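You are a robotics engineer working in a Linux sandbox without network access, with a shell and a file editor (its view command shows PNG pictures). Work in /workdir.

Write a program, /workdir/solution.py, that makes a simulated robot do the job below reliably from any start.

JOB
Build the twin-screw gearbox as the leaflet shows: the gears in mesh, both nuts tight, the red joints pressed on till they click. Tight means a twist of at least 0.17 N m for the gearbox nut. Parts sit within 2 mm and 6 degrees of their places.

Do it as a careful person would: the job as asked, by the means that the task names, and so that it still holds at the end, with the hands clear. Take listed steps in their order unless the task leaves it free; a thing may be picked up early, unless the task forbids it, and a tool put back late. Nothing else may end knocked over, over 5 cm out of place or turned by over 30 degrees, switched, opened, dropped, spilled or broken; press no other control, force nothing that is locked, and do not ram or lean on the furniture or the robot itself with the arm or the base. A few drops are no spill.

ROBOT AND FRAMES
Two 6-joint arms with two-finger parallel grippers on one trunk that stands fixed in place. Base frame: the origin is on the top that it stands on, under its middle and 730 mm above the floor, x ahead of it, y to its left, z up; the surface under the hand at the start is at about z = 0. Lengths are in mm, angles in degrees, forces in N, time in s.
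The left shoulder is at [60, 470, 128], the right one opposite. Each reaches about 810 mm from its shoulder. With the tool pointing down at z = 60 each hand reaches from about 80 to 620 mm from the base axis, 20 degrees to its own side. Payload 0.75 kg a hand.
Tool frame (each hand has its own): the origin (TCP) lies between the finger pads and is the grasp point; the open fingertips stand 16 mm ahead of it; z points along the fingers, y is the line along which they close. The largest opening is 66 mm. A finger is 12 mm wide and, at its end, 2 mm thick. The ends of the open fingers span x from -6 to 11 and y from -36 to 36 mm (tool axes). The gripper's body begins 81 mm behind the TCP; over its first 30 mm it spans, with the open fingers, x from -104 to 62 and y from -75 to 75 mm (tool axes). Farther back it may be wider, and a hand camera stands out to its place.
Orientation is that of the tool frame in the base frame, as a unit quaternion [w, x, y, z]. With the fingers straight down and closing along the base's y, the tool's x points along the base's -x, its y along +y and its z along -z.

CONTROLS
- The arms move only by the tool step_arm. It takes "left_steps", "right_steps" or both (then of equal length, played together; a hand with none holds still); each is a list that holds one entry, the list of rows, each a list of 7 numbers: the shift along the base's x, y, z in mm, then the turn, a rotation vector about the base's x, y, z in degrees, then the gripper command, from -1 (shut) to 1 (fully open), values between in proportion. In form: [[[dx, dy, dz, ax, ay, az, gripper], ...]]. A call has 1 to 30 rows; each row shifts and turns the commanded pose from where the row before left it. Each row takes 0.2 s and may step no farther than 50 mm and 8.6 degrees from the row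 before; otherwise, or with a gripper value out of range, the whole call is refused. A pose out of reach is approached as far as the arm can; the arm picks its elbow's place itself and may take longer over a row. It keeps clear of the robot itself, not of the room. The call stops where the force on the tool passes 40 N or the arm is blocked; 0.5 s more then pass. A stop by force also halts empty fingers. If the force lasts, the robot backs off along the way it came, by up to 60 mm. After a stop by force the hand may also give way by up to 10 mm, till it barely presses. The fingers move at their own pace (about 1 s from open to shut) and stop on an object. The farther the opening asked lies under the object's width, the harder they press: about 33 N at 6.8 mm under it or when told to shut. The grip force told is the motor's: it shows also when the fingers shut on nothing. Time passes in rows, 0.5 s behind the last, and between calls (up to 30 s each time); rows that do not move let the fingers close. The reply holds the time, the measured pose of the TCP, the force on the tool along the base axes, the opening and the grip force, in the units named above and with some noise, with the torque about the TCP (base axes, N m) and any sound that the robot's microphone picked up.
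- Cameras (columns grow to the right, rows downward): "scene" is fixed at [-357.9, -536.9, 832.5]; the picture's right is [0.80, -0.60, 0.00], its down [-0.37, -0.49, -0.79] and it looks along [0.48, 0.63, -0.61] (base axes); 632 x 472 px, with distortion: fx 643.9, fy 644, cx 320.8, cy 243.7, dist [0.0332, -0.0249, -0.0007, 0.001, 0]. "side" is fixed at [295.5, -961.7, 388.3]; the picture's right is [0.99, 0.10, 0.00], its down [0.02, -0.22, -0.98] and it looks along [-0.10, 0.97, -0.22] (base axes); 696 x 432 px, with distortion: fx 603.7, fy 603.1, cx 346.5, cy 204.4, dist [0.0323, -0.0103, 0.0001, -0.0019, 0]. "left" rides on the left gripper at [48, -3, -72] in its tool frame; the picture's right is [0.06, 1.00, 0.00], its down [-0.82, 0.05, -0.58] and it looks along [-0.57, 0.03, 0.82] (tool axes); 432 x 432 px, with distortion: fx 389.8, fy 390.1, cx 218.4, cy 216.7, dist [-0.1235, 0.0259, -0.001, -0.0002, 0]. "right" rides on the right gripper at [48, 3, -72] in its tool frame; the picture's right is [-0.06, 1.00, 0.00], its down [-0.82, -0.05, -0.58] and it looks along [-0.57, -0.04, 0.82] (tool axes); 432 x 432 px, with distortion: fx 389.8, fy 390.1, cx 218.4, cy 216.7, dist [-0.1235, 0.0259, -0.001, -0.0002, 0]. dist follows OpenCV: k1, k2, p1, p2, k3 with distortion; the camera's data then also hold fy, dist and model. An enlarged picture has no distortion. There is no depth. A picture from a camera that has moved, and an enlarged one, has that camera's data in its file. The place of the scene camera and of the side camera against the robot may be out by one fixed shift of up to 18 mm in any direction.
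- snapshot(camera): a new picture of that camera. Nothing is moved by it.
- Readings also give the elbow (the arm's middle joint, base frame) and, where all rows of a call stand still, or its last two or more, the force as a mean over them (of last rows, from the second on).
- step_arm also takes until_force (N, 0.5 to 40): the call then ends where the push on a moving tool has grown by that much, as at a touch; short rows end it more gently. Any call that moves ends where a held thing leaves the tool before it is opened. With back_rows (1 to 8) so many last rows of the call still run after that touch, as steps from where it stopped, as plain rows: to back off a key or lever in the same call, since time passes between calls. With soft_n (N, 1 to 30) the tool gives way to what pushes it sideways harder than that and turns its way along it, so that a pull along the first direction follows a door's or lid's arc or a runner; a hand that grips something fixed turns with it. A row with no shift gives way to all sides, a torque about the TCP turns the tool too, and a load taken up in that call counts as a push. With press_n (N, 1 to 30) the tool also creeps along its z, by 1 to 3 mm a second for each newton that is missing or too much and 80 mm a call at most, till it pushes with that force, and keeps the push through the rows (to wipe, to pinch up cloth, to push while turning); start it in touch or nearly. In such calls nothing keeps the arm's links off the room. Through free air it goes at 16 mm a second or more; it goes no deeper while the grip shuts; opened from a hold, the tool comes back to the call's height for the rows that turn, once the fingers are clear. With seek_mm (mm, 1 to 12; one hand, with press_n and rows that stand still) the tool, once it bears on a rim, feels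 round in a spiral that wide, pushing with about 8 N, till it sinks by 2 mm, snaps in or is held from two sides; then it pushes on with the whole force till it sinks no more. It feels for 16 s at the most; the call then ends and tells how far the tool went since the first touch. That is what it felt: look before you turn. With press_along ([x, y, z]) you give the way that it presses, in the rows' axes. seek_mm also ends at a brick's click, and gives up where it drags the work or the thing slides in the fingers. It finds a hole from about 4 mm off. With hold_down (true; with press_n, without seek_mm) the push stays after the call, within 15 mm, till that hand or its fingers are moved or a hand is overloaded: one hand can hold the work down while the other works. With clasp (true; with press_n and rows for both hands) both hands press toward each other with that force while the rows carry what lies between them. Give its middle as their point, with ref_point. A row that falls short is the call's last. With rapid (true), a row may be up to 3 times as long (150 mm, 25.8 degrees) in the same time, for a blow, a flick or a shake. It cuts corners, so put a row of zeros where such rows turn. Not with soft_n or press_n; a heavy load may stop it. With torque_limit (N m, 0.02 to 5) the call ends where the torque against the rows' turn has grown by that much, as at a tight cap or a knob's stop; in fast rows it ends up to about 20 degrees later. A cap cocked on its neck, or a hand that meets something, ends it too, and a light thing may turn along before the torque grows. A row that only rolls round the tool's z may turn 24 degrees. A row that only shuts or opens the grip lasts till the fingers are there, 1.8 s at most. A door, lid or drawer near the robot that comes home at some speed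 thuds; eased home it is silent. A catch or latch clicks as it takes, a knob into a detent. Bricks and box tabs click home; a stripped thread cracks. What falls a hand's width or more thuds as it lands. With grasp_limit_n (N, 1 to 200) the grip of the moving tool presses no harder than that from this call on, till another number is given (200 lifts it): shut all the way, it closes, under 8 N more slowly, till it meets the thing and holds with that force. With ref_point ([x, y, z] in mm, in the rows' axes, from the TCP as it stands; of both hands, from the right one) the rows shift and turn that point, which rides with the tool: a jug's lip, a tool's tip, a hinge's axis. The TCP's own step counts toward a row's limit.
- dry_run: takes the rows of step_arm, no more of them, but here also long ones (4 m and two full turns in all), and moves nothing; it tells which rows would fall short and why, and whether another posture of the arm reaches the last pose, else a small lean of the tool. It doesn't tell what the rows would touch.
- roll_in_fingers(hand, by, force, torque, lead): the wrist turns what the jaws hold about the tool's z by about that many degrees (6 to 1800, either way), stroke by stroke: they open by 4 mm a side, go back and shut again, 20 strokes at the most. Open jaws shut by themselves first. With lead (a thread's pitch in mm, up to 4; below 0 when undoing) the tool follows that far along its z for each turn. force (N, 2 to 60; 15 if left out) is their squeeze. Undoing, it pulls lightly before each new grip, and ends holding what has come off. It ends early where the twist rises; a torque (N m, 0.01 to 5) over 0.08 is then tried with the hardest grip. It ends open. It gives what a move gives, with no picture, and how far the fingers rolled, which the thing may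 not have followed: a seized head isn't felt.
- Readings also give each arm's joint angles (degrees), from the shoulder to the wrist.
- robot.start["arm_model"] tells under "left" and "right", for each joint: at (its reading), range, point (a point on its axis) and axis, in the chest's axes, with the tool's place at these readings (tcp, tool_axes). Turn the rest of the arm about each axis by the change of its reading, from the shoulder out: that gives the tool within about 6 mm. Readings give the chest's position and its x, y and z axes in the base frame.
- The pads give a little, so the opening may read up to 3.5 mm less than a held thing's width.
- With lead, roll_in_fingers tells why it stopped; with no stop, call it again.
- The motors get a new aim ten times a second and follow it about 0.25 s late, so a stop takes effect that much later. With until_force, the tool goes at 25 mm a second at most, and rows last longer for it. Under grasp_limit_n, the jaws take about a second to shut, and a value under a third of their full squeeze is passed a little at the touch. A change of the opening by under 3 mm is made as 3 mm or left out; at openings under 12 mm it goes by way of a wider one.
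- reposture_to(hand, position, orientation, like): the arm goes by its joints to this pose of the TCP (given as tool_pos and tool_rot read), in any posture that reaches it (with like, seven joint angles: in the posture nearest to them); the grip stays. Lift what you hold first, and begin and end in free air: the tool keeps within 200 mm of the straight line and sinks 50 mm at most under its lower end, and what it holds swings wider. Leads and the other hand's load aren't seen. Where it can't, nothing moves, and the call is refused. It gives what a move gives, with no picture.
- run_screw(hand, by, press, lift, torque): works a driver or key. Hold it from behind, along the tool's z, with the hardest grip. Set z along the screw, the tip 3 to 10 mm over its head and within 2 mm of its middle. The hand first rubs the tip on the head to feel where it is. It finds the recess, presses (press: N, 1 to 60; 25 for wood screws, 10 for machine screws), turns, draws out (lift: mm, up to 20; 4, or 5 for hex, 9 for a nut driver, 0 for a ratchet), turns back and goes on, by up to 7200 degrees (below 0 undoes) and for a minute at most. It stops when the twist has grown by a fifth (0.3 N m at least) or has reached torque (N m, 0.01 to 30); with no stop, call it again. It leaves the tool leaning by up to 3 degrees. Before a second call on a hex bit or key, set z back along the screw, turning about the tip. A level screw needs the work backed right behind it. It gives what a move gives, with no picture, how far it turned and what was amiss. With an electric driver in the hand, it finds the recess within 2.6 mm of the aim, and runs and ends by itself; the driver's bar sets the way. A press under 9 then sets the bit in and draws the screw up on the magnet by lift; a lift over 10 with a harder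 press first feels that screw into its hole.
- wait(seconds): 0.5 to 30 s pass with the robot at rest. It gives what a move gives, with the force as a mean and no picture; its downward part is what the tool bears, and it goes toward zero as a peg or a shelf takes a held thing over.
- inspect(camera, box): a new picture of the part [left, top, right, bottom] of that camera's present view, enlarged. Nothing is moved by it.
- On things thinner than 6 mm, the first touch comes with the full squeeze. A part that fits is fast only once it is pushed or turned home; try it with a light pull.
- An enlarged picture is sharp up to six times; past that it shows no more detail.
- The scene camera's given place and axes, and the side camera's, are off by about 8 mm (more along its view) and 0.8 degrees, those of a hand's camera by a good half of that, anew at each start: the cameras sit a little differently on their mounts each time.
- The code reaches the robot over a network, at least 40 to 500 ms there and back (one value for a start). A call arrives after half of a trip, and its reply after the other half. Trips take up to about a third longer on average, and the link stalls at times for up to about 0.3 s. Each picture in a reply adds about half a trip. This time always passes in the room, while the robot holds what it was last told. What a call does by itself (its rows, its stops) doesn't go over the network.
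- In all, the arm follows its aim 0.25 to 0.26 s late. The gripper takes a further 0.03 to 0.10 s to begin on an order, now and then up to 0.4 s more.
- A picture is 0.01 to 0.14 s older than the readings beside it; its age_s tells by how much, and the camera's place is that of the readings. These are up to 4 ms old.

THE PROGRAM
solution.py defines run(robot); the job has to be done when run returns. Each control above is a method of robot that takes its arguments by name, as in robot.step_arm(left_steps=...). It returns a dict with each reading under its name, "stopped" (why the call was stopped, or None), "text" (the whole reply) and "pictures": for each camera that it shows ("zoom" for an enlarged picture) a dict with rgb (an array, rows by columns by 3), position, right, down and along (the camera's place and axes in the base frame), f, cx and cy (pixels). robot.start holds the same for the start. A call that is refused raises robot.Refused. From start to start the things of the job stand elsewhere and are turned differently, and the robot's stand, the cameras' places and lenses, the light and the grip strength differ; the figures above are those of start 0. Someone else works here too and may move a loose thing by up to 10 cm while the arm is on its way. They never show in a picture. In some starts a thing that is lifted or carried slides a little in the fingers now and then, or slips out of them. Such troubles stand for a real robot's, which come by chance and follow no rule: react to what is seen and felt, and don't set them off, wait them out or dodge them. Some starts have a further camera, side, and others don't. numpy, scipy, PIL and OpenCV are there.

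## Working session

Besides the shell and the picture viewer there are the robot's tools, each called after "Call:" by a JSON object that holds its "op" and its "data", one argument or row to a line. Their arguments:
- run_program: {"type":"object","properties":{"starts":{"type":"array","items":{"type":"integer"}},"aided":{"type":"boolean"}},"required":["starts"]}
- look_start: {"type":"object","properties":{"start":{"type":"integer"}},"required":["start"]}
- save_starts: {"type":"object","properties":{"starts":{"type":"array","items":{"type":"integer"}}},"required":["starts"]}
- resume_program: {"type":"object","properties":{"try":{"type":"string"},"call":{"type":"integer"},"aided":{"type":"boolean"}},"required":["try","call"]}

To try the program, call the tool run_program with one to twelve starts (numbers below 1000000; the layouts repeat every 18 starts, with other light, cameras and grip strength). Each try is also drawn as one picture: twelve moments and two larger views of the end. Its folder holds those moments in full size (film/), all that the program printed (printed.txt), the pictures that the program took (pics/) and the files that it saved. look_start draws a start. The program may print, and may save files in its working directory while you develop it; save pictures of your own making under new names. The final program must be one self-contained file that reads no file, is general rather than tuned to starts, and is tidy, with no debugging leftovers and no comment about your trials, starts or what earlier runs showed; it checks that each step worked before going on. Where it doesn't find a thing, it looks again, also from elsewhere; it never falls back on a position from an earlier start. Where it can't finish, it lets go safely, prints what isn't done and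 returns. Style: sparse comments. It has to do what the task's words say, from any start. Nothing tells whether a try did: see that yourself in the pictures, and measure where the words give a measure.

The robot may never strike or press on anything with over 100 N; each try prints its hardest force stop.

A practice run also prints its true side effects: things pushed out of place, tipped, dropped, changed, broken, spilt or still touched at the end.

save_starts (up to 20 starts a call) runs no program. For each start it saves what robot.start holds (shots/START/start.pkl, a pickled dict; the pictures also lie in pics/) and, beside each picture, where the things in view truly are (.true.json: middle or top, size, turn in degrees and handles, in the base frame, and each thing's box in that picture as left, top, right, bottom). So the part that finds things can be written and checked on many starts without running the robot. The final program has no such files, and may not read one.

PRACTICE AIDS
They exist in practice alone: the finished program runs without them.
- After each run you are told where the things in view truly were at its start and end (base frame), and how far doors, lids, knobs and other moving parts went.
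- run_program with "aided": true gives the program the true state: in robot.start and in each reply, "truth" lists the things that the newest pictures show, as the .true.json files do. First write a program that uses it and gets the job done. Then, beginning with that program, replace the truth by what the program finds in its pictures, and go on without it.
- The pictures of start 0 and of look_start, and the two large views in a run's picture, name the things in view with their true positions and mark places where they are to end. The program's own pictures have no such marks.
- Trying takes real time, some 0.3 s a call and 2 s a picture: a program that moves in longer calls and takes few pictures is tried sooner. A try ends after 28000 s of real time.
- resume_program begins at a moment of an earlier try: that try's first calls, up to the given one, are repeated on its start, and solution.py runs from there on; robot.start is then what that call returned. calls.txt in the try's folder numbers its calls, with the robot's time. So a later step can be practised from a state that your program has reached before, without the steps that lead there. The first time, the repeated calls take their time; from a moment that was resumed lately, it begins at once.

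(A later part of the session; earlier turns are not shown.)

```bash
cd /workdir && ls && cat mk.sh && wc -l src/*.py && cat src/a_geometry.py src/b_vision.py
```

```text
basecases.pkl
body.pkl
ck.sh
dbg.py
dev.py
exp1.py
exp2.py
exp3.py
exp4.py
exp5.py
exp6.py
explib.py
fing.pkl
logs.py
mk.sh
mont.py
old
pics
runs
shots
show_truth.py
solution.py
src
start0
survey_data.py
t_base.py
t_blob.py
t_body.py
t_body2.py
t_cal.py
t_dist.py
t_exam.py
t_f0.py
t_fake.py
t_fing.py
t_moves.py
t_plan.py
t_play.py
t_play2.py
t_sag.py
t_shape.py
t_spot.py
t_text.py
t_x.py
v0.py
vs.pkl
vs2.pkl
#!/bin/sh
cat src/*.py "$@" > solution.py
python3 -c "import ast;ast.parse(open('solution.py').read())"
  106 src/a_geometry.py
  239 src/b_vision.py
  103 src/c_shapes.py
  273 src/d_arm.py
  198 src/e_table.py
  126 src/f_plan.py
  188 src/g_look.py
  171 src/h_handle.py
  246 src/i_build.py
 1650 total
"""Builds the twin-screw gearbox in the order of its leaflet.

Poses are 4 x 4 matrices; twists are [x, y, z in mm, rotation vector in degrees].
"""
import itertools
from collections import namedtuple

import cv2
import numpy as np
from scipy.spatial import ConvexHull, cKDTree
from scipy.spatial.transform import Rotation

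RAD = np.pi / 180
X, Y, Z = np.eye(3)


class Failed(Exception):
    """A step did not work."""


# ---------------------------------------------------------------- geometry

def norm(v):
    return float(np.linalg.norm(v))


def unit(v):
    return np.asarray(v, float) / max(norm(v), 1e-12)


def wrap(angle, period=360):
    return (angle + period / 2) % period - period / 2


def angle_between(a, b):
    return np.arccos(np.clip(unit(a) @ unit(b), -1, 1)) / RAD


def pose(rotation=np.eye(3), position=(0, 0, 0)):
    T = np.eye(4)
    T[:3, :3], T[:3, 3] = rotation, position
    return T


def shift(*position):
    return pose(position=np.ravel(position))


def turn(axis, angle=1.0, about=(0, 0, 0)):
    R = cv2.Rodrigues(np.asarray(axis, float) * angle * RAD)[0]
    return pose(R, about - R @ about)


def inv(T):
    return pose(T[:3, :3].T, -T[:3, :3].T @ T[:3, 3])


def apply(T, points):
    return np.asarray(points, float) @ T[:3, :3].T + T[:3, 3]


def motion(twist, about):
    return shift(twist[:3]) @ turn(twist[3:], about=about)


def moved(T, twist):
    return motion(twist, T[:3, 3]) @ T


def difference(A, B):
    """The twist that takes B to A."""
    return np.r_[A[:3, 3] - B[:3, 3], Rotation.from_matrix(A[:3, :3] @ B[:3, :3].T).as_rotvec() / RAD]


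def transfer(offset):
    """Turns twists about one point into twists about a point at this offset from it."""
    M = np.eye(6)
    M[:3, 3:] = np.cross(np.eye(3), offset).T * RAD
    return M


def nearest_rotation(M):
    left, _, right = np.linalg.svd(M)
    return left @ right


def aligned(T, axis):
    """T with its z turned the shortest way onto axis."""
    normal = np.cross(T[:3, 2], axis)
    normal = unit(normal) if norm(normal) > 1e-9 else T[:3, 0]
    return turn(normal, angle_between(T[:3, 2], axis), T[:3, 3]) @ T


def heading(v):
    return np.arctan2(v[1], v[0]) / RAD


def spread(mm, degrees, frame=np.eye(4)):
    """Standard deviations along and about the axes of a frame, as columns of twists."""
    sd = np.r_[np.broadcast_to(mm, 3), np.broadcast_to(degrees, 3)]
    return (np.kron(np.eye(2), frame[:3, :3]) * sd)[:, sd > 0]


DOWN = turn(Y, 180)


# ---------------------------------------------------------------- fitting shapes to pictures

def hull(corners):
    return np.unique(ConvexHull(corners).equations.round(6), axis=0)


def box_corners(low, high):
    return np.array(list(itertools.product(*zip(low, high))), float)


class Shape:
    """Visible edges (lines, rings, rod outlines) and the solids (rods, drums, blocks) that hide them.

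    A ring is (x, y, z, radius, depth under the face); rods and drums are (x, y, z0, z1, radius).
    """

    def __init__(self, lines=(), rings=(), rods=(), drums=(), blocks=()):
        self.lines = np.array(lines, float).reshape(-1, 2, 3)
        self.rings, self.rods = list(rings), list(rods)
        self.drums = list(rods) + list(drums)
        self.blocks = [hull(corners) for corners in blocks]

    def edges(self, eye, scale):
        """Points on the edges, their tangents and their depths under a face; scale is px per mm at 1 mm."""
        lines = list(self.lines)
        for x, y, z0, z1, r in self.rods:
            facing = np.arctan2(eye[1] - y, eye[0] - x)
            half = np.arccos(min(1, r / max(np.hypot(eye[0] - x, eye[1] - y), 1e-6)))
            for a in (facing - half, facing + half):
                lines.append(np.array([[x + r * np.cos(a), y + r * np.sin(a), z] for z in (z0, z1)]))
        a, b = np.array(lines).reshape(-1, 2, 3).transpose(1, 0, 2)
        ray = (a + b) / 2 - eye
        counts = (np.linalg.norm(np.cross(b - a, ray), axis=1) * scale / (ray * ray).sum(1)).clip(1, 250).astype(int)
        line = np.repeat(np.arange(len(a)), counts)
        share = (np.arange(len(line)) - (np.cumsum(counts) - counts)[line] + 0.5) / counts[line]
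        span = (b - a)[line]
        out = [np.c_[a[line] + share[:, None] * span, span / np.linalg.norm(span, axis=1, keepdims=True), 0 * share]]
        for x, y, z, r, depth in self.rings:
            n = int(np.clip(2 * np.pi * r * scale / norm(eye - (x, y, z)), 8, 200))
            a = np.arange(n) * 2 * np.pi / n
            out.append(np.c_[x + r * np.cos(a), y + r * np.sin(a), z + 0 * a, -np.sin(a), np.cos(a), 0 * a, depth + 0 * a])
        out = np.vstack(out)
        return out[:, :3], out[:, 3:6], out[:, 6]

    def hides(self, points, eye, margin):
        """Which points lie behind the solids, these grown by margin."""
        d = eye - points + 1e-7
        hidden = np.zeros(len(points), bool)
        for x, y, z0, z1, r in self.drums:
            p = points[:, :2] - (x, y)
            a, b = (d[:, :2] ** 2).sum(1), (p * d[:, :2]).sum(1)
            disc = b * b - a * ((p * p).sum(1) - (r + margin) ** 2)
            root = np.sqrt(np.maximum(disc, 0))
            ends = (np.array([[z0 - margin], [z1 + margin]]) - points[:, 2]) / d[:, 2]
            enter, leave = np.maximum((-b - root) / a, ends.min(0)), np.minimum((-b + root) / a, ends.max(0))
            hidden |= (enter < leave) & (leave > 0) & (enter < 1)
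        for planes in self.blocks:
            rate = d @ planes[:, :3].T + 1e-12
            t = (margin - planes[:, 3] - points @ planes[:, :3].T) / rate
            hidden |= np.where(rate < 0, t, 0).max(1).clip(0) < np.where(rate > 0, t, 1).min(1).clip(None, 1)
        return hidden

    def distance(self, points):
        """How far the points lie outside the solids."""
        out = [(points @ planes[:, :3].T + planes[:, 3]).max(1) for planes in self.blocks]
        for x, y, z0, z1, r in self.drums:
            gaps = np.c_[np.hypot(*(points[:, :2] - (x, y)).T) - r, abs(points[:, 2] - (z0 + z1) / 2) - (z1 - z0) / 2]
            out.append(np.hypot(*gaps.clip(0).T) + gaps.max(1).clip(None, 0))
        return np.min(out, 0)


Body = namedtuple('Body', 'shape pose')
Fit = namedtuple('Fit', 'motion score count information')


class View:
    """An undistorted picture with its camera's pose and its oriented edge points."""

    def __init__(self, picture, camera, fingers=()):
        self.rgb, self.camera, self.fingers = picture['rgb'], camera, list(fingers)
        self.f, self.centre = picture['f'], np.array([picture['cx'], picture['cy']])
        self.size = np.array(self.rgb.shape[1::-1])
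        self.find_edges()

    def find_edges(self):
        image = cv2.GaussianBlur(self.rgb.astype(np.float32), (0, 0), 0.9)
        image += 0.6 * (cv2.GaussianBlur(image, (0, 0), 0.7) - cv2.GaussianBlur(image.mean(2), (0, 0), 0.7)[..., None])
        gx, gy = cv2.Scharr(image, -1, 1, 0) / 32, cv2.Scharr(image, -1, 0, 1) / 32
        a, b = (gx * gx - gy * gy).sum(2), 2 * (gx * gy).sum(2)
        strength, angle = np.sqrt(np.hypot(a, b)), np.arctan2(b, a) / 2
        floor = max(1.6, 2.8 * np.percentile(strength, 35))
        grid = np.mgrid[:self.size[1], :self.size[0]][::-1].astype(np.float32)
        step = np.array([np.cos(angle), np.sin(angle)])
        before, after = (cv2.remap(strength, *(grid + s * step), cv2.INTER_LINEAR) for s in (-1, 1))
        peak = (strength > floor) & (strength >= before) & (strength > after)
        peak[:2], peak[-2:], peak[:, :2], peak[:, -2:] = False, False, False, False
        offset = 0.5 * (before - after)[peak] / (before - 2 * strength + after)[peak]
        self.points = (grid[:, peak] + offset * step[:, peak]).T
        self.normals = step[:, peak].T
        self.weights = strength[peak] ** 2 / (strength[peak] ** 2 + (1.5 * floor) ** 2)
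        self.trees, self.maps = {}, {}

    def project(self, points):
        q = (points - self.camera[:3, 3]) @ self.camera[:3, :3]
        return q[..., :2] / np.maximum(q[..., 2:], 1) * self.f + self.centre

    def rays(self, pixels):
        q = (np.asarray(pixels) - self.centre) / self.f
        return np.concatenate([q, np.ones_like(q[..., :1])], -1) @ self.camera[:3, :3].T

    def on_plane(self, pixels, height):
        d, eye = self.rays(pixels), self.camera[:3, 3]
        return eye + d * (height - eye[2]) / np.minimum(d[..., 2:], -1e-3)

    def inside(self, pixels, border=3):
        return ((pixels > border) & (pixels < self.size - 1 - border)).all(-1)

    def hidden(self, points, bodies, margin=-0.15):
        out = np.zeros(len(points), bool)
        for shape, T in bodies:
            out |= shape.hides(apply(inv(T), points), apply(inv(T), self.camera[:3, 3]), margin)
        return out

    def outline(self, bodies, others=(), border=3):
        """The bodies' edge points that this picture should show, with their tangents."""
        out = []
        for shape, T in bodies:
            points, tangents, depth = shape.edges(apply(inv(T), self.camera[:3, 3]), self.f / 4)
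            out.append(np.c_[apply(T, points), tangents @ T[:3, :3].T, apply(T, points + np.outer(depth, Z))])
        out = np.vstack(out)
        out = out[self.inside(self.project(out[:, :3]), border)]
        out = out[~self.hidden(out[:, 6:], [*bodies, *others]) & ~self.hidden(out[:, :3], self.fingers, 0.4)]
        out = out[np.linspace(0, len(out) - 1, min(len(out), 700)).astype(int)]
        return out[:, :3], out[:, 3:6]

    def linearise(self, points, tangents, about):
        """Pixels, edge normals, and the pixels' rates for a twist about a point."""
        R = self.camera[:3, :3]
        q = (points - self.camera[:3, 3]) @ R
        depth = np.maximum(q[:, 2:], 1)
        rate = (R.T[:2] - (q[:, :2] / depth)[..., None] * R[:, 2]) * (self.f / depth)[..., None]
        along = np.einsum('nij,nj->ni', rate, tangents)
        normals = along[:, ::-1] * (-1, 1) / (np.linalg.norm(along, axis=1, keepdims=True) + 1e-9)
        rate = np.concatenate([rate, np.cross((points - about)[:, None], rate) * RAD], 2)
        return q[:, :2] / depth * self.f + self.centre, normals, rate

    def match(self, pixels, normals, sigma):
        """For each model point: how far off the like-turned edges near it lie, and how well they support it."""
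        def key(p, n):
            return np.c_[p, (2 + 2 * sigma) * np.c_[n[:, 0] ** 2 - n[:, 1] ** 2, 2 * n[:, 0] * n[:, 1]]]
        if len(self.points) < 10:
            return np.zeros(len(pixels)), np.zeros(len(pixels))
        if sigma not in self.trees:
            self.trees[sigma] = cKDTree(key(self.points, self.normals))
        distance, near = self.trees[sigma].query(key(pixels, normals), 4, distance_upper_bound=3 * sigma + 2)
        near = near % len(self.points)
        offset = ((self.points[near] - pixels[:, None]) * normals[:, None]).sum(2)
        weight = self.weights[near] * np.exp(-0.5 * ((offset / sigma) ** 2 + (distance / (1.5 * sigma + 1.5)) ** 2))
        return (weight * offset).sum(1) / (weight.sum(1) + 1e-9), weight.max(1)

    def edge_maps(self, cell):
        """One blurred map of the edges for each of eight directions."""
        if cell not in self.maps:
            maps = np.zeros((8, *(self.size[::-1] / cell + 2).astype(int)), np.float32)
            u, v = np.rint(self.points / cell).astype(int).T
            turned = np.floor(np.arctan2(self.normals[:, 1], self.normals[:, 0]) / np.pi * 8).astype(int)
            for side in (0, 1):
                np.maximum.at(maps, ((turned + side) % 8, v, u), self.weights)
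            maps = np.array([cv2.GaussianBlur(cv2.dilate(m, np.ones((2, 2))), (0, 0), 1.2) for m in maps])
            self.maps[cell] = maps - maps.mean(0)
        return self.maps[cell]

    def best_shifts(self, pixels, normals, covariance, blur, count):
        """The shifts in the picture at which most model points come to lie on like-turned edges."""
        cell = blur / 1.5
        reach = np.minimum(3.2 * np.sqrt(np.diag(covariance)) / cell + 1, 90).astype(int)
        maps = np.pad(self.edge_maps(cell), ((0, 0), (2 * reach[1],) * 2, (2 * reach[0],) * 2))
        score = np.zeros(2 * reach[::-1] + 1, np.float32)
        turned = np.rint(np.arctan2(normals[:, 1], normals[:, 0]) / np.pi * 8).astype(int) % 8
        for (u, v), k in zip(np.rint(pixels / cell + 0.5).astype(int) + reach, turned):
            patch = maps[k, max(v, 0):v + score.shape[0], max(u, 0):u + score.shape[1]]
            if patch.shape == score.shape:
                score += patch
        shifts = (np.mgrid[:score.shape[0], :score.shape[1]][::-1].transpose(1, 2, 0) - reach) * cell
        score *= np.exp(-0.02 * (shifts @ np.linalg.inv(covariance) * shifts).sum(2))
        peaks = score >= cv2.dilate(score, np.ones((5, 5)))
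        return shifts[peaks][np.argsort(-score[peaks])[:count]]


def fit(views, bodies, modes, others=(), about=None, tries=8):
    """The rigid motion, within the spread `modes`, that lays the bodies' edges on those in the pictures."""
    about = bodies[0].pose[:3, 3] if about is None else about
    random, k = np.random.default_rng(0), modes.shape[1]

    def carry(M, points, tangents):
        return apply(M, points), tangents @ M[:3, :3].T

    def outlines(a, border=3):
        M = motion(modes @ a, about)
        return [carry(inv(M), *v.outline([Body(s, M @ T) for s, T in bodies], others, border)) for v in views]

    def descend(a, samples, sigmas):
        for sigma in sigmas:
            M, centre = motion(modes @ a, about), about + (modes @ a)[:3]
            H, g, support = np.zeros((6, 6)), np.zeros(6), []
            for view, sample in zip(views, samples):
                pixels, normals, rate = view.linearise(*carry(M, *sample), centre)
                offset, weight = view.match(pixels, normals, sigma)
                J = np.einsum('ni,nij->nj', normals, rate)
                H += (J.T * weight) @ J / (4 * sigma ** 2)
                g += (J.T * weight) @ offset / (4 * sigma ** 2)
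                support.append(weight)
            step = np.linalg.solve(modes.T @ H @ modes + np.eye(k), modes.T @ g - a)
            a = a + step * (1.4 if sigma > 1 else 1)
        return a, np.concatenate(support), H

    samples = outlines(np.zeros(k), -60)
    lead, sample = max(zip(views, samples), key=lambda pair: len(pair[1][0]))
    if len(sample[0]) < 8:
        return Fit(np.eye(4), 0.0, 0, np.zeros((6, 6)))
    rate = lead.linearise(*sample, about)[2]
    mean = rate.mean(0) @ modes
    covariance = mean @ mean.T + np.eye(2)
    gain = mean.T @ np.linalg.inv(covariance)
    free = np.eye(k) - gain @ mean
    _, warps, ways = np.linalg.svd(((rate @ modes - mean) @ free).reshape(-1, k) / np.sqrt(len(rate)), full_matrices=False)
    blur = float(np.clip(np.round(norm(warps) * 0.4), 2, 5))
    starts = [np.zeros(k)]
    for n, share in enumerate([0, *np.linspace(-2.8, 2.8, tries if warps[0] > 1 else 0)]):
        a = free @ ways.T @ np.r_[share, random.normal(size=k - 1) * 0.7 * (n > 0)]
        shifted, normals, _ = lead.linearise(*carry(motion(modes @ a, about), *sample), about)
        starts += [a + gain @ offset for offset in lead.best_shifts(shifted, normals, covariance, blur, 1 if n else 3)]
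    schedule = [blur] * 3 + [s for s in (4.0, 3.0, 3.0, 2.0, 2.0) if s < blur] + [1.4, 1.4, 1.0, 1.0]
    a = max((descend(a, samples, schedule) for a in starts), key=lambda f: f[1].sum() - f[0] @ f[0])[0]
    for sigmas in ([1.4, 1.0, 1.0], [0.7] * 3):
        a, support, H = descend(a, outlines(a), sigmas)
    return Fit(motion(modes @ a, about), float(support.mean()) if len(support) else 0.0, len(support), H)
```

```bash
cd /workdir && cat src/c_shapes.py src/d_arm.py
```

```text
# ---------------------------------------------------------------- the shapes of things

TIP, PAD = 16.0, 4.0    # the fingertips' z and their middle's x in the tool frame
PLATE, HOLES, PINS, STUDS = 74.0, 42.0, 10.5, 84.0


def finger_section(side, back):
    return [(x, side * y, TIP - back) for x in (PAD + 5.05 + 0.204 * back, PAD - 5.05 - 0.32 * back)
            for y in (0.078 * back, 1.5 + 0.42 * back)]


def finger_shape(side):
    tip, root = finger_section(side, 0), finger_section(side, 70)
    return Shape(lines=[(tip[0], tip[2]), (tip[0], tip[1]), *zip(tip[:3], root)], blocks=[tip + root])


def rectangle(x, y, z, corner):
    return [((s * x, corner - y, z), (s * x, y - corner, z)) for s in (-1, 1)] + \
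           [((corner - x, s * y, z), (x - corner, s * y, z)) for s in (-1, 1)]


def base_shape():
    rings, rods = [], []
    blocks = [box_corners((-26, -98, PLATE - 6), (26, 98, PLATE)), box_corners((-40, -108, 0), (40, 108, 8))]
    for s in (-1, 1):
        rings += [(0, s * HOLES, PLATE, 6.5, 0), (0, s * PINS, 81.4, 5.5, 0), (0, s * PINS, 99, 2.2, 0),
                  (0, s * STUDS, 122.2, 1.9, 0), (0, s * STUDS, PLATE, 2.8, 0)]
        rods += [(0, s * PINS, PLATE, 81.4, 5.5), (0, s * PINS, 81.4, 98.3, 2.85), (0, s * STUDS, PLATE, 121.4, 2.8)]
        blocks.append(box_corners((-22, s * 78, 8), (22, s * 95, PLATE - 6)))
    return Shape(rectangle(26, 98, PLATE, 4) + rectangle(40, 108, 8, 4), rings, rods, [(0, 0, 20, PLATE - 6, 16)], blocks)


def teeth(count, z, flank):
    """The outline of a gear's face; a flank is a list of (radius, half thickness) from root to tip."""
    tooth = [(r, -t, z) for r, t in flank] + [(r, t, z) for r, t in flank[::-1]]
    lines = [line for line in itertools.pairwise(tooth) if norm(np.subtract(*line)) > 0.1]
    return [apply(turn(Z, 360 * k / count), line) for k in range(count) for line in lines]


def turned(rods, rings, drums=(), lines=()):
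    """A round part from its rods and drums (z0, z1, radius) and its rings (z, radius, depth under the face)."""
    return Shape(lines, *([(0, 0, *item) for item in items] for items in (rings, rods, drums)))


def bar_shape():
    holes = [(s * x, 0, 8, r, 0) for s in (-1, 1) for x, r in ((HOLES, 6.25), (STUDS, 3.6))]
    return Shape(rectangle(97, 13, 7.8, 5) + rectangle(97, 13, 0.2, 5), holes, blocks=[box_corners((-97, -13, 0.2), (97, 13, 7.8))])


def lying(height, lean=90):
    return shift(0, 0, height) @ turn(Y, lean)


class Kind:
    """A kind of part. Its frame lies in its lower end as built in, with z up.

    tint and area tell it from others; rests are the ways it can lie on the table, the likeliest first;
    the fingers hold it at z = grip, where it is `width` wide; its looks repeat after `period` degrees.
    """

    def __init__(self, name, shape, size, tint, area, rests, grip, width, period=0, two_way=False):
        self.name, self.shape, self.tint, self.area = name, shape, np.array(tint), area
        self.grip, self.width, self.period, self.two_way = grip, width, period, two_way
        self.radius, self.height = size
        self.toothless = Shape((), shape.rings, shape.rods, shape.drums) if 0 < period < 90 else shape
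        self.middle = np.array([0, 0, self.height / 2])
        self.rests = [shift(*-apply(rest, self.middle)[:2], 0) @ rest for rest in rests]
        rims = [(r * np.cos(a), r * np.sin(a), z) for _, _, z0, z1, r in shape.drums for z in (z0, z1) for a in np.arange(8) * 45 * RAD]
        self.corners = np.array(rims or [(x, y, z) for x in np.linspace(-97, 97, 9) for y in (-13, 13) for z in (0, 8)])


FINGERS = {side: finger_shape(side) for side in (-1, 1)}
BASE = base_shape()
UPRIGHT = np.eye(4)
BUSH = Kind(
    'bush', turned([(0.6, 7.3, 5.97), (7.3, 14.7, 8.5)], [(0.6, 5.97, 0), (7.3, 8.5, 0), (14.7, 8.5, 0), (15, 4, 0), (14.2, 3.2, 0.8),
                                                         (0, 4, 0), (0.8, 3.2, -0.8)]),
    (8.5, 15), (0.46, -0.34, -0.3), 350, [UPRIGHT, lying(15, 180), lying(8.5)], 12, 17)
LARGE_GEAR = Kind(
    'large gear', turned([(1, 14, 3), (24, 31.4, 7), (32, 63, 3)], [(1, 3, 0), (24, 7, 0), (31.4, 7, 0), (32, 6.4, 0), (63, 3, 0), (64, 2, 0)],
                         [(14, 24, 20.8)], teeth(28, 24, [(19.05, 1.35), (20.85, 0.91), (22.3, 0.3)]) + teeth(28, 14, [(21, 0.9), (22.3, 0.3)])),
    (22.3, 64), (0.19, 0.07, 0.25), 1700, [UPRIGHT, lying(1.6, 36), lying(44, 121)], 46, 6, 360 / 28)
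SMALL_GEAR = Kind(
    'small gear', turned([], [(11, 3.96, 0), (10.2, 3.16, 0.8), (11, 8.65, 0), (0, 3.96, 0)], [(0, 11, 10.5)],
                         teeth(14, 11, [(8.65, 1), (10.5, 0.86), (11.88, 0.28)]) + teeth(14, 0, [(10.7, 0.86), (11.88, 0.28)])),
    (11.9, 11), (0.23, -0.21, -0.1), 490, [UPRIGHT, lying(11.7)], 6.5, 23.3, 360 / 14, True)
SLEEVE = Kind(
    'sleeve', turned([(0.2, 27.7, 7.47)], [(0, 7.47, 0), (27.7, 7.47, 0), (28.1, 4.15, 0), (27.2, 3.33, 0.9), (0, 4.15, 0)]),
    (7.5, 28), (0.09, 0.10, -1.24), 340, [UPRIGHT, lying(7.5)], 18, 15, 0, True)
BAR = Kind('bar', bar_shape(), (97, 8), (-0.25, 0.66, -0.4), 5000, [shift(0, 0, 13), UPRIGHT], 4, 26, 180, True)
NUT = Kind(
    'nut', turned([(0, 4, 7)], [(0, 7, 0), (13, 3.3, 0), (0, 3.3, 0)], [(4, 13, 12.1)],
                  [line for z in (4, 13) for line in teeth(30, z, [(12.03, 1.26), (12.6, 0)])]),
    (12.5, 13), (0.15, 0.15, 0.2), 560, [UPRIGHT, lying(13, 180), lying(12.4)], 8, 25, 12)
JOINT = Kind(
    'joint', turned([(0.3, 14.5, 7.5), (16, 19, 4.3), (20.5, 29, 7.5)],
                    [(0, 4, 0), (0.8, 3.16, -0.8), (0.3, 7.5, 0), (12, 7.5, 0), (16, 6, 0), (19, 6, 0), (29, 7.5, 0), (30, 6.5, 0)],
                    [(14.5, 16, 6), (19, 20.5, 6), (29, 30, 6.5)]),
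    (7.5, 30), (0.96, 0.02, -0.75), 650, [lying(7.5), UPRIGHT, lying(30, 180)], 24.5, 15)
KINDS, GEARS = [BUSH, LARGE_GEAR, SMALL_GEAR, SLEEVE, BAR, NUT, JOINT], [LARGE_GEAR, SMALL_GEAR]
OTHER_TINTS = np.array([(0.33, -0.17, 0.05), (0.37, -0.05, -1.05)])    # wood, brown plugs


# ---------------------------------------------------------------- arms

JOINTS = [0, 1, 3, 4, 5, 6]
POSTURES = np.array([[-170, 170], [-42, 66], [14, 160], [-100, 100], [12, 121], [-168, 168]])
ERROR_SPREAD = np.array([30, 30, 12, .3, .3, 2] + [1, 1, 1.5, 3, 3, 3] + [.01, .7, .7, 1.5, 1.5, .01] + [1, 1, 1.5, .4, .4, .4])
SLACK = np.diag([.5, .5, .5, .15, .15, .15]) ** 2
# in free air a joint's command = its reading + its sag + a play that lies within the friction's dead band
SAG, ELBOW_SAG = np.array([0, .42, .55, 1, .5, 0]), 0.6
DEAD_BAND = np.array([.13, .62, .42, .18, .22, .18])


class Linkage:
    """An arm's kinematics as its motors read them."""

    def __init__(self, model, chest):
        self.rest = np.array(model['at'])[JOINTS]
        self.axes = np.array([unit(model['axis'][j]) for j in JOINTS])
        self.points = np.array(model['point'])[JOINTS] + chest
        self.tool = pose(nearest_rotation(np.array(model['tool_axes']).T), np.array(model['tcp']) + chest)

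    def chain(self, q):
        """The tool's pose, and each joint's axis and a point on it."""
        T, axes, points = np.eye(4), np.empty((6, 3)), np.empty((6, 3))
        for j in range(6):
            axes[j], points[j] = T[:3, :3] @ self.axes[j], T[:3, :3] @ self.points[j] + T[:3, 3]
            T = T @ turn(self.axes[j], q[j] - self.rest[j], self.points[j])
        return T @ self.tool, axes, points


def joint_twists(T, axes, points):
    return np.c_[np.cross(axes, T[:3, 3] - points) * RAD, axes].T


def solve_joints(chain, target, q):
    """Joint angles near q that give the target pose, or None."""
    scale = np.r_[1, 1, 1, 3, 3, 3]
    for _ in range(20):
        T, axes, points = chain(q)
        error = difference(target, T) * scale
        if norm(error) < 0.02:
            return q
        J = joint_twists(T, axes, points) * scale[:, None]
        step = np.linalg.solve(J.T @ J + 0.003 * np.eye(6), J.T @ error)
        q = q + step / max(1, abs(step).max() / 25)
    return None


def opening_command(width):
    return float(np.clip(width / 33 - 1, -1, 1))


def camera_pose(picture):
    return pose(nearest_rotation(np.c_[picture['right'], picture['down'], picture['along']]), picture['position'])


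class Arm:
    """One arm: where it truly is, and how to move it in spite of its joints' friction."""

    def __init__(self, robot, name):
        self.robot, self.name = robot, name
        self.linkage = Linkage(robot.start['arm_model'][name], np.array(robot.start['chest position']))
        self.errors, self.covariance, self.sightings = np.zeros(24), np.diag(ERROR_SPREAD ** 2), []
        self.read(robot.start)
        self.given_mount = inv(self.linkage.chain(self.q)[0]) @ camera_pose(robot.start['pictures'][name])
        self.mount = self.given_mount
        self.lens = robot.start['pictures'][name]
        self.command, self.grip, self.load = self.bearing(self.q), 1.0, None

    def read(self, reply):
        w, x, y, z = reply[self.name + '_tool_rot']
        told = pose(Rotation.from_quat([x, y, z, w]).as_matrix(), reply[self.name + '_tool_pos'])
        self.update_joints(told, np.array(reply[self.name + '_joint angles'])[JOINTS])
        self.width, self.force = reply[self.name + '_gripper_width'], np.array(reply[self.name + '_contact_force'])
        self.reply = reply

    def update_joints(self, told, near):
        q = solve_joints(self.linkage.chain, told, near)
        self.q = near if q is None else q

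    # ---- calibration

    def levers(self, q):
        T, axes, points = self.linkage.chain(q)
        return np.cross(axes, apply(T, (0, 0, -100)) - points)[:, 2] / 300

    def chain(self, q):
        """Like Linkage.chain, with the errors of the stand, the joints' zeros, their sag and the flange."""
        stand, zeros, sag, flange = self.errors.reshape(4, 6)
        T, axes, points = self.linkage.chain(q + zeros + sag * self.levers(q))
        S = motion(stand, self.linkage.points[0])
        return S @ T @ motion(flange, np.zeros(3)), axes @ S[:3, :3].T, apply(S, points)

    def sensitivity(self, q):
        T, axes, points = self.chain(q)
        J = joint_twists(T, axes, points)
        return T, np.hstack([transfer(T[:3, 3] - points[0]), J, J * self.levers(q), np.kron(np.eye(2), T[:3, :3])])

    def doubt(self, about):
        """The spread of the hand's true pose, as twists about a point."""
        T, J = self.sensitivity(self.q)
        return transfer(about - T[:3, 3]) @ np.linalg.cholesky(J @ self.covariance @ J.T + 2 * SLACK)

    def learn(self, seen, about):
        """Takes in a fit of something fixed, which shows where the hand truly is."""
        tool = inv(seen.motion) @ self.tool
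        away = transfer(tool[:3, 3] - about)
        noise = away @ np.linalg.inv(seen.information + 1e-4 * np.eye(6)) @ away.T
        self.sightings.append((self.q, tool, np.linalg.inv(4 * noise + SLACK)))
        for rounds in range(4):
            H, g = np.diag(ERROR_SPREAD ** -2), -self.errors * ERROR_SPREAD ** -2
            for q, tool, W in self.sightings:
                T, J = self.sensitivity(q)
                miss = difference(tool, T)
                W = W / (1 + (rounds > 1) * (miss @ W @ miss) / 25)
                H, g = H + J.T @ W @ J, g + J.T @ W @ miss
            self.covariance = np.linalg.inv(H)
            self.errors = self.errors + self.covariance @ g

    def anchor(self):
        """Lays the world's frame so that this arm stands where it is said to; returns the change of frame."""
        stand = motion(self.errors[:6], self.linkage.points[0])
        change = inv(motion(self.errors[:6] * (1, 1, 0, 0, 0, 1), self.linkage.points[0]))
        self.errors[:6] = difference(change @ stand @ shift(self.linkage.points[0]), shift(self.linkage.points[0]))
        self.sightings = [(q, change @ tool, weight) for q, tool, weight in self.sightings]
        return change

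    @property
    def tool(self):
        return self.chain(self.q)[0]

    @property
    def shoulder(self):
        return self.chain(self.q)[2][1]

    # ---- looking

    def fingers(self, tool, width):
        return [Body(shape, tool @ shift(0, side * width / 2, 0)) for side, shape in FINGERS.items()]

    def view(self, picture, q, width):
        tool = self.chain(q)[0]
        return View(picture, tool @ self.mount, self.fingers(tool, width))

    def picture(self, points=None, least=72):
        """A new picture of the hand's camera, enlarged on the points if there are any."""
        size = np.array(self.lens['rgb'].shape[1::-1])
        low, side = np.zeros(2), size.min()
        if points is not None:
            ahead = apply(inv(self.tool @ self.mount), points)
            pixels = ahead[:, :2] / np.maximum(ahead[:, 2:], 1) * self.lens['f'] + (self.lens['cx'], self.lens['cy'])
            pixels = pixels.clip(0, size)
            side = np.clip(np.ptp(pixels, axis=0).max(), least, side)
            low = ((pixels.min(0) + pixels.max(0) - side) / 2).clip(0, size - side)
        box = [int(v) for v in (*low, *(low + side))]
        picture = self.robot.inspect(camera=self.name, box=box)['pictures']['zoom']
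        self.update_joints(camera_pose(picture) @ inv(self.given_mount), self.q)
        return picture

    def look(self, points=None, least=72):
        picture = self.picture(points, least)
        return self.view(picture, self.q, self.width)

    def find_mount(self):
        """Finds from the open fingers in its picture how the camera sits on the hand."""
        view = View(self.picture(), self.given_mount)
        seen = fit([view], self.fingers(np.eye(4), self.width), spread(5, 0.4), about=np.zeros(3), tries=30)
        if seen.score > 0.65:
            self.mount = inv(seen.motion) @ self.given_mount
        return seen.score > 0.65

    # ---- moving

    def joints_for(self, T, near=None):
        """The joint angles for a true tool pose, or None where it is out of reach."""
        if near is None:
            wrist = apply(T, (0, 0, -200)) - self.shoulder
            if not 150 < norm(wrist) < 602:
                return None
            near = np.array([0.0, 15, 80, 0, 85, 0])
            start, axes, points = self.chain(near)
            swing = wrap(heading(wrist) - heading(start[:3, 3] - points[0]))
            near[0] = swing * np.sign(axes[0, 2])
            near[5] = wrap(heading(aligned(T, -Z)[:3, 0]) - heading(start[:3, 0]) - swing) * np.sign(axes[5, 2])
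        q = solve_joints(self.chain, T, near)
        if q is None:
            return None
        q = wrap(q)
        return q if ((q > POSTURES[:, 0]) & (q < POSTURES[:, 1])).all() else None

    def bearing(self, q):
        """The command that would hold the joints at q if they had no friction."""
        _, axes, points = self.linkage.chain(q)
        return q + SAG * self.levers(q) + np.eye(6)[1] * ELBOW_SAG * np.cross(axes[1], points[2] - points[1])[2] / 300

    def step(self, rows, **options):
        self.read(self.robot.step_arm(**{self.name + '_steps': [[[*map(float, row), self.grip] for row in rows]]}, **options))
        if self.reply['stopped'] or 'press_n' in options:
            self.command = self.q
        elif 'out of reach' in self.reply['text']:
            self.command = self.bearing(self.q)
            return 'out of reach'
        return self.reply['stopped']

    def send(self, commands, stride=36, **options):
        """Runs the commanded pose through a list of joint angles; returns why it stopped, if it did."""
        rows = []
        for a, b in zip([self.command, *commands], commands):
            for count in itertools.count(int(abs(b - a).max() / 7) + 1):
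                poses = [self.linkage.chain(q)[0] for q in np.linspace(a, b, count + 1)]
                steps = [difference(B, A) for A, B in zip(poses, poses[1:])]
                if all(norm(step[:3]) < stride and norm(step[3:]) < 8 for step in steps):
                    break
            rows += steps
        rows += [np.zeros(6)] * 3
        self.command = commands[-1]
        for first in range(0, len(rows), 30):
            stopped = self.step(rows[first:first + 30], **options)
            if stopped:
                return stopped
        return None

    def commands_for(self, waypoints):
        """Commands that lead the joints through the waypoints, taking up the play at each reversal."""
        commands, at = [], self.q
        play = (self.command - self.bearing(at)).clip(-DEAD_BAND, DEAD_BAND)
        for q in waypoints:
            taken_up = np.where(abs(q - at) > 0.04, np.sign(q - at) * DEAD_BAND, play)
            if abs(taken_up - play).max() > 0.3 and abs(q - at).max() > 0.8:
                commands.append(self.bearing(at) + taken_up)
            commands.append(self.bearing(q) + taken_up)
            play, at = taken_up, q
        return commands, play

    def follow(self, waypoints):
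        """Moves through free air."""
        commands, play = self.commands_for(waypoints)
        stopped = self.send(commands)
        if stopped:
            raise Failed(f'the {self.name} arm was stopped: {stopped}')
        self.command = self.bearing(self.q) + play

    def push_to(self, T):
        """Moves slowly on a straight line where something may be in the way."""
        return self.send(self.commands_for(self.line_to(T, 3))[0])

    def relax(self):
        self.send([self.bearing(self.q)])

    def line_to(self, T, spacing=20):
        """Waypoints on the straight line to T."""
        start, waypoints = self.tool, [self.q]
        way = difference(T, start)
        count = int(max(norm(way[:3]) / spacing, norm(way[3:]) / 10)) + 1
        for share in np.arange(1, count + 1) / count:
            waypoints.append(solve_joints(self.chain, moved(start, way * share), waypoints[-1]))
            if waypoints[-1] is None:
                raise Failed(f'the {self.name} arm does not reach')
        return waypoints[1:]

    def move_to(self, T, within=None, tries=4):
        """Goes straight to T, again and again till it is within (sideways, up) of it; returns whether it is."""
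        for _ in range(tries):
            self.follow(self.line_to(T))
            miss = difference(T, self.tool)
            if within is None or (norm(miss[:2]) < within[0] and abs(miss[2]) < within[1]):
                return True
        return False

    def set_opening(self, width):
        self.grip = opening_command(width)
        self.step([np.zeros(6)])
```

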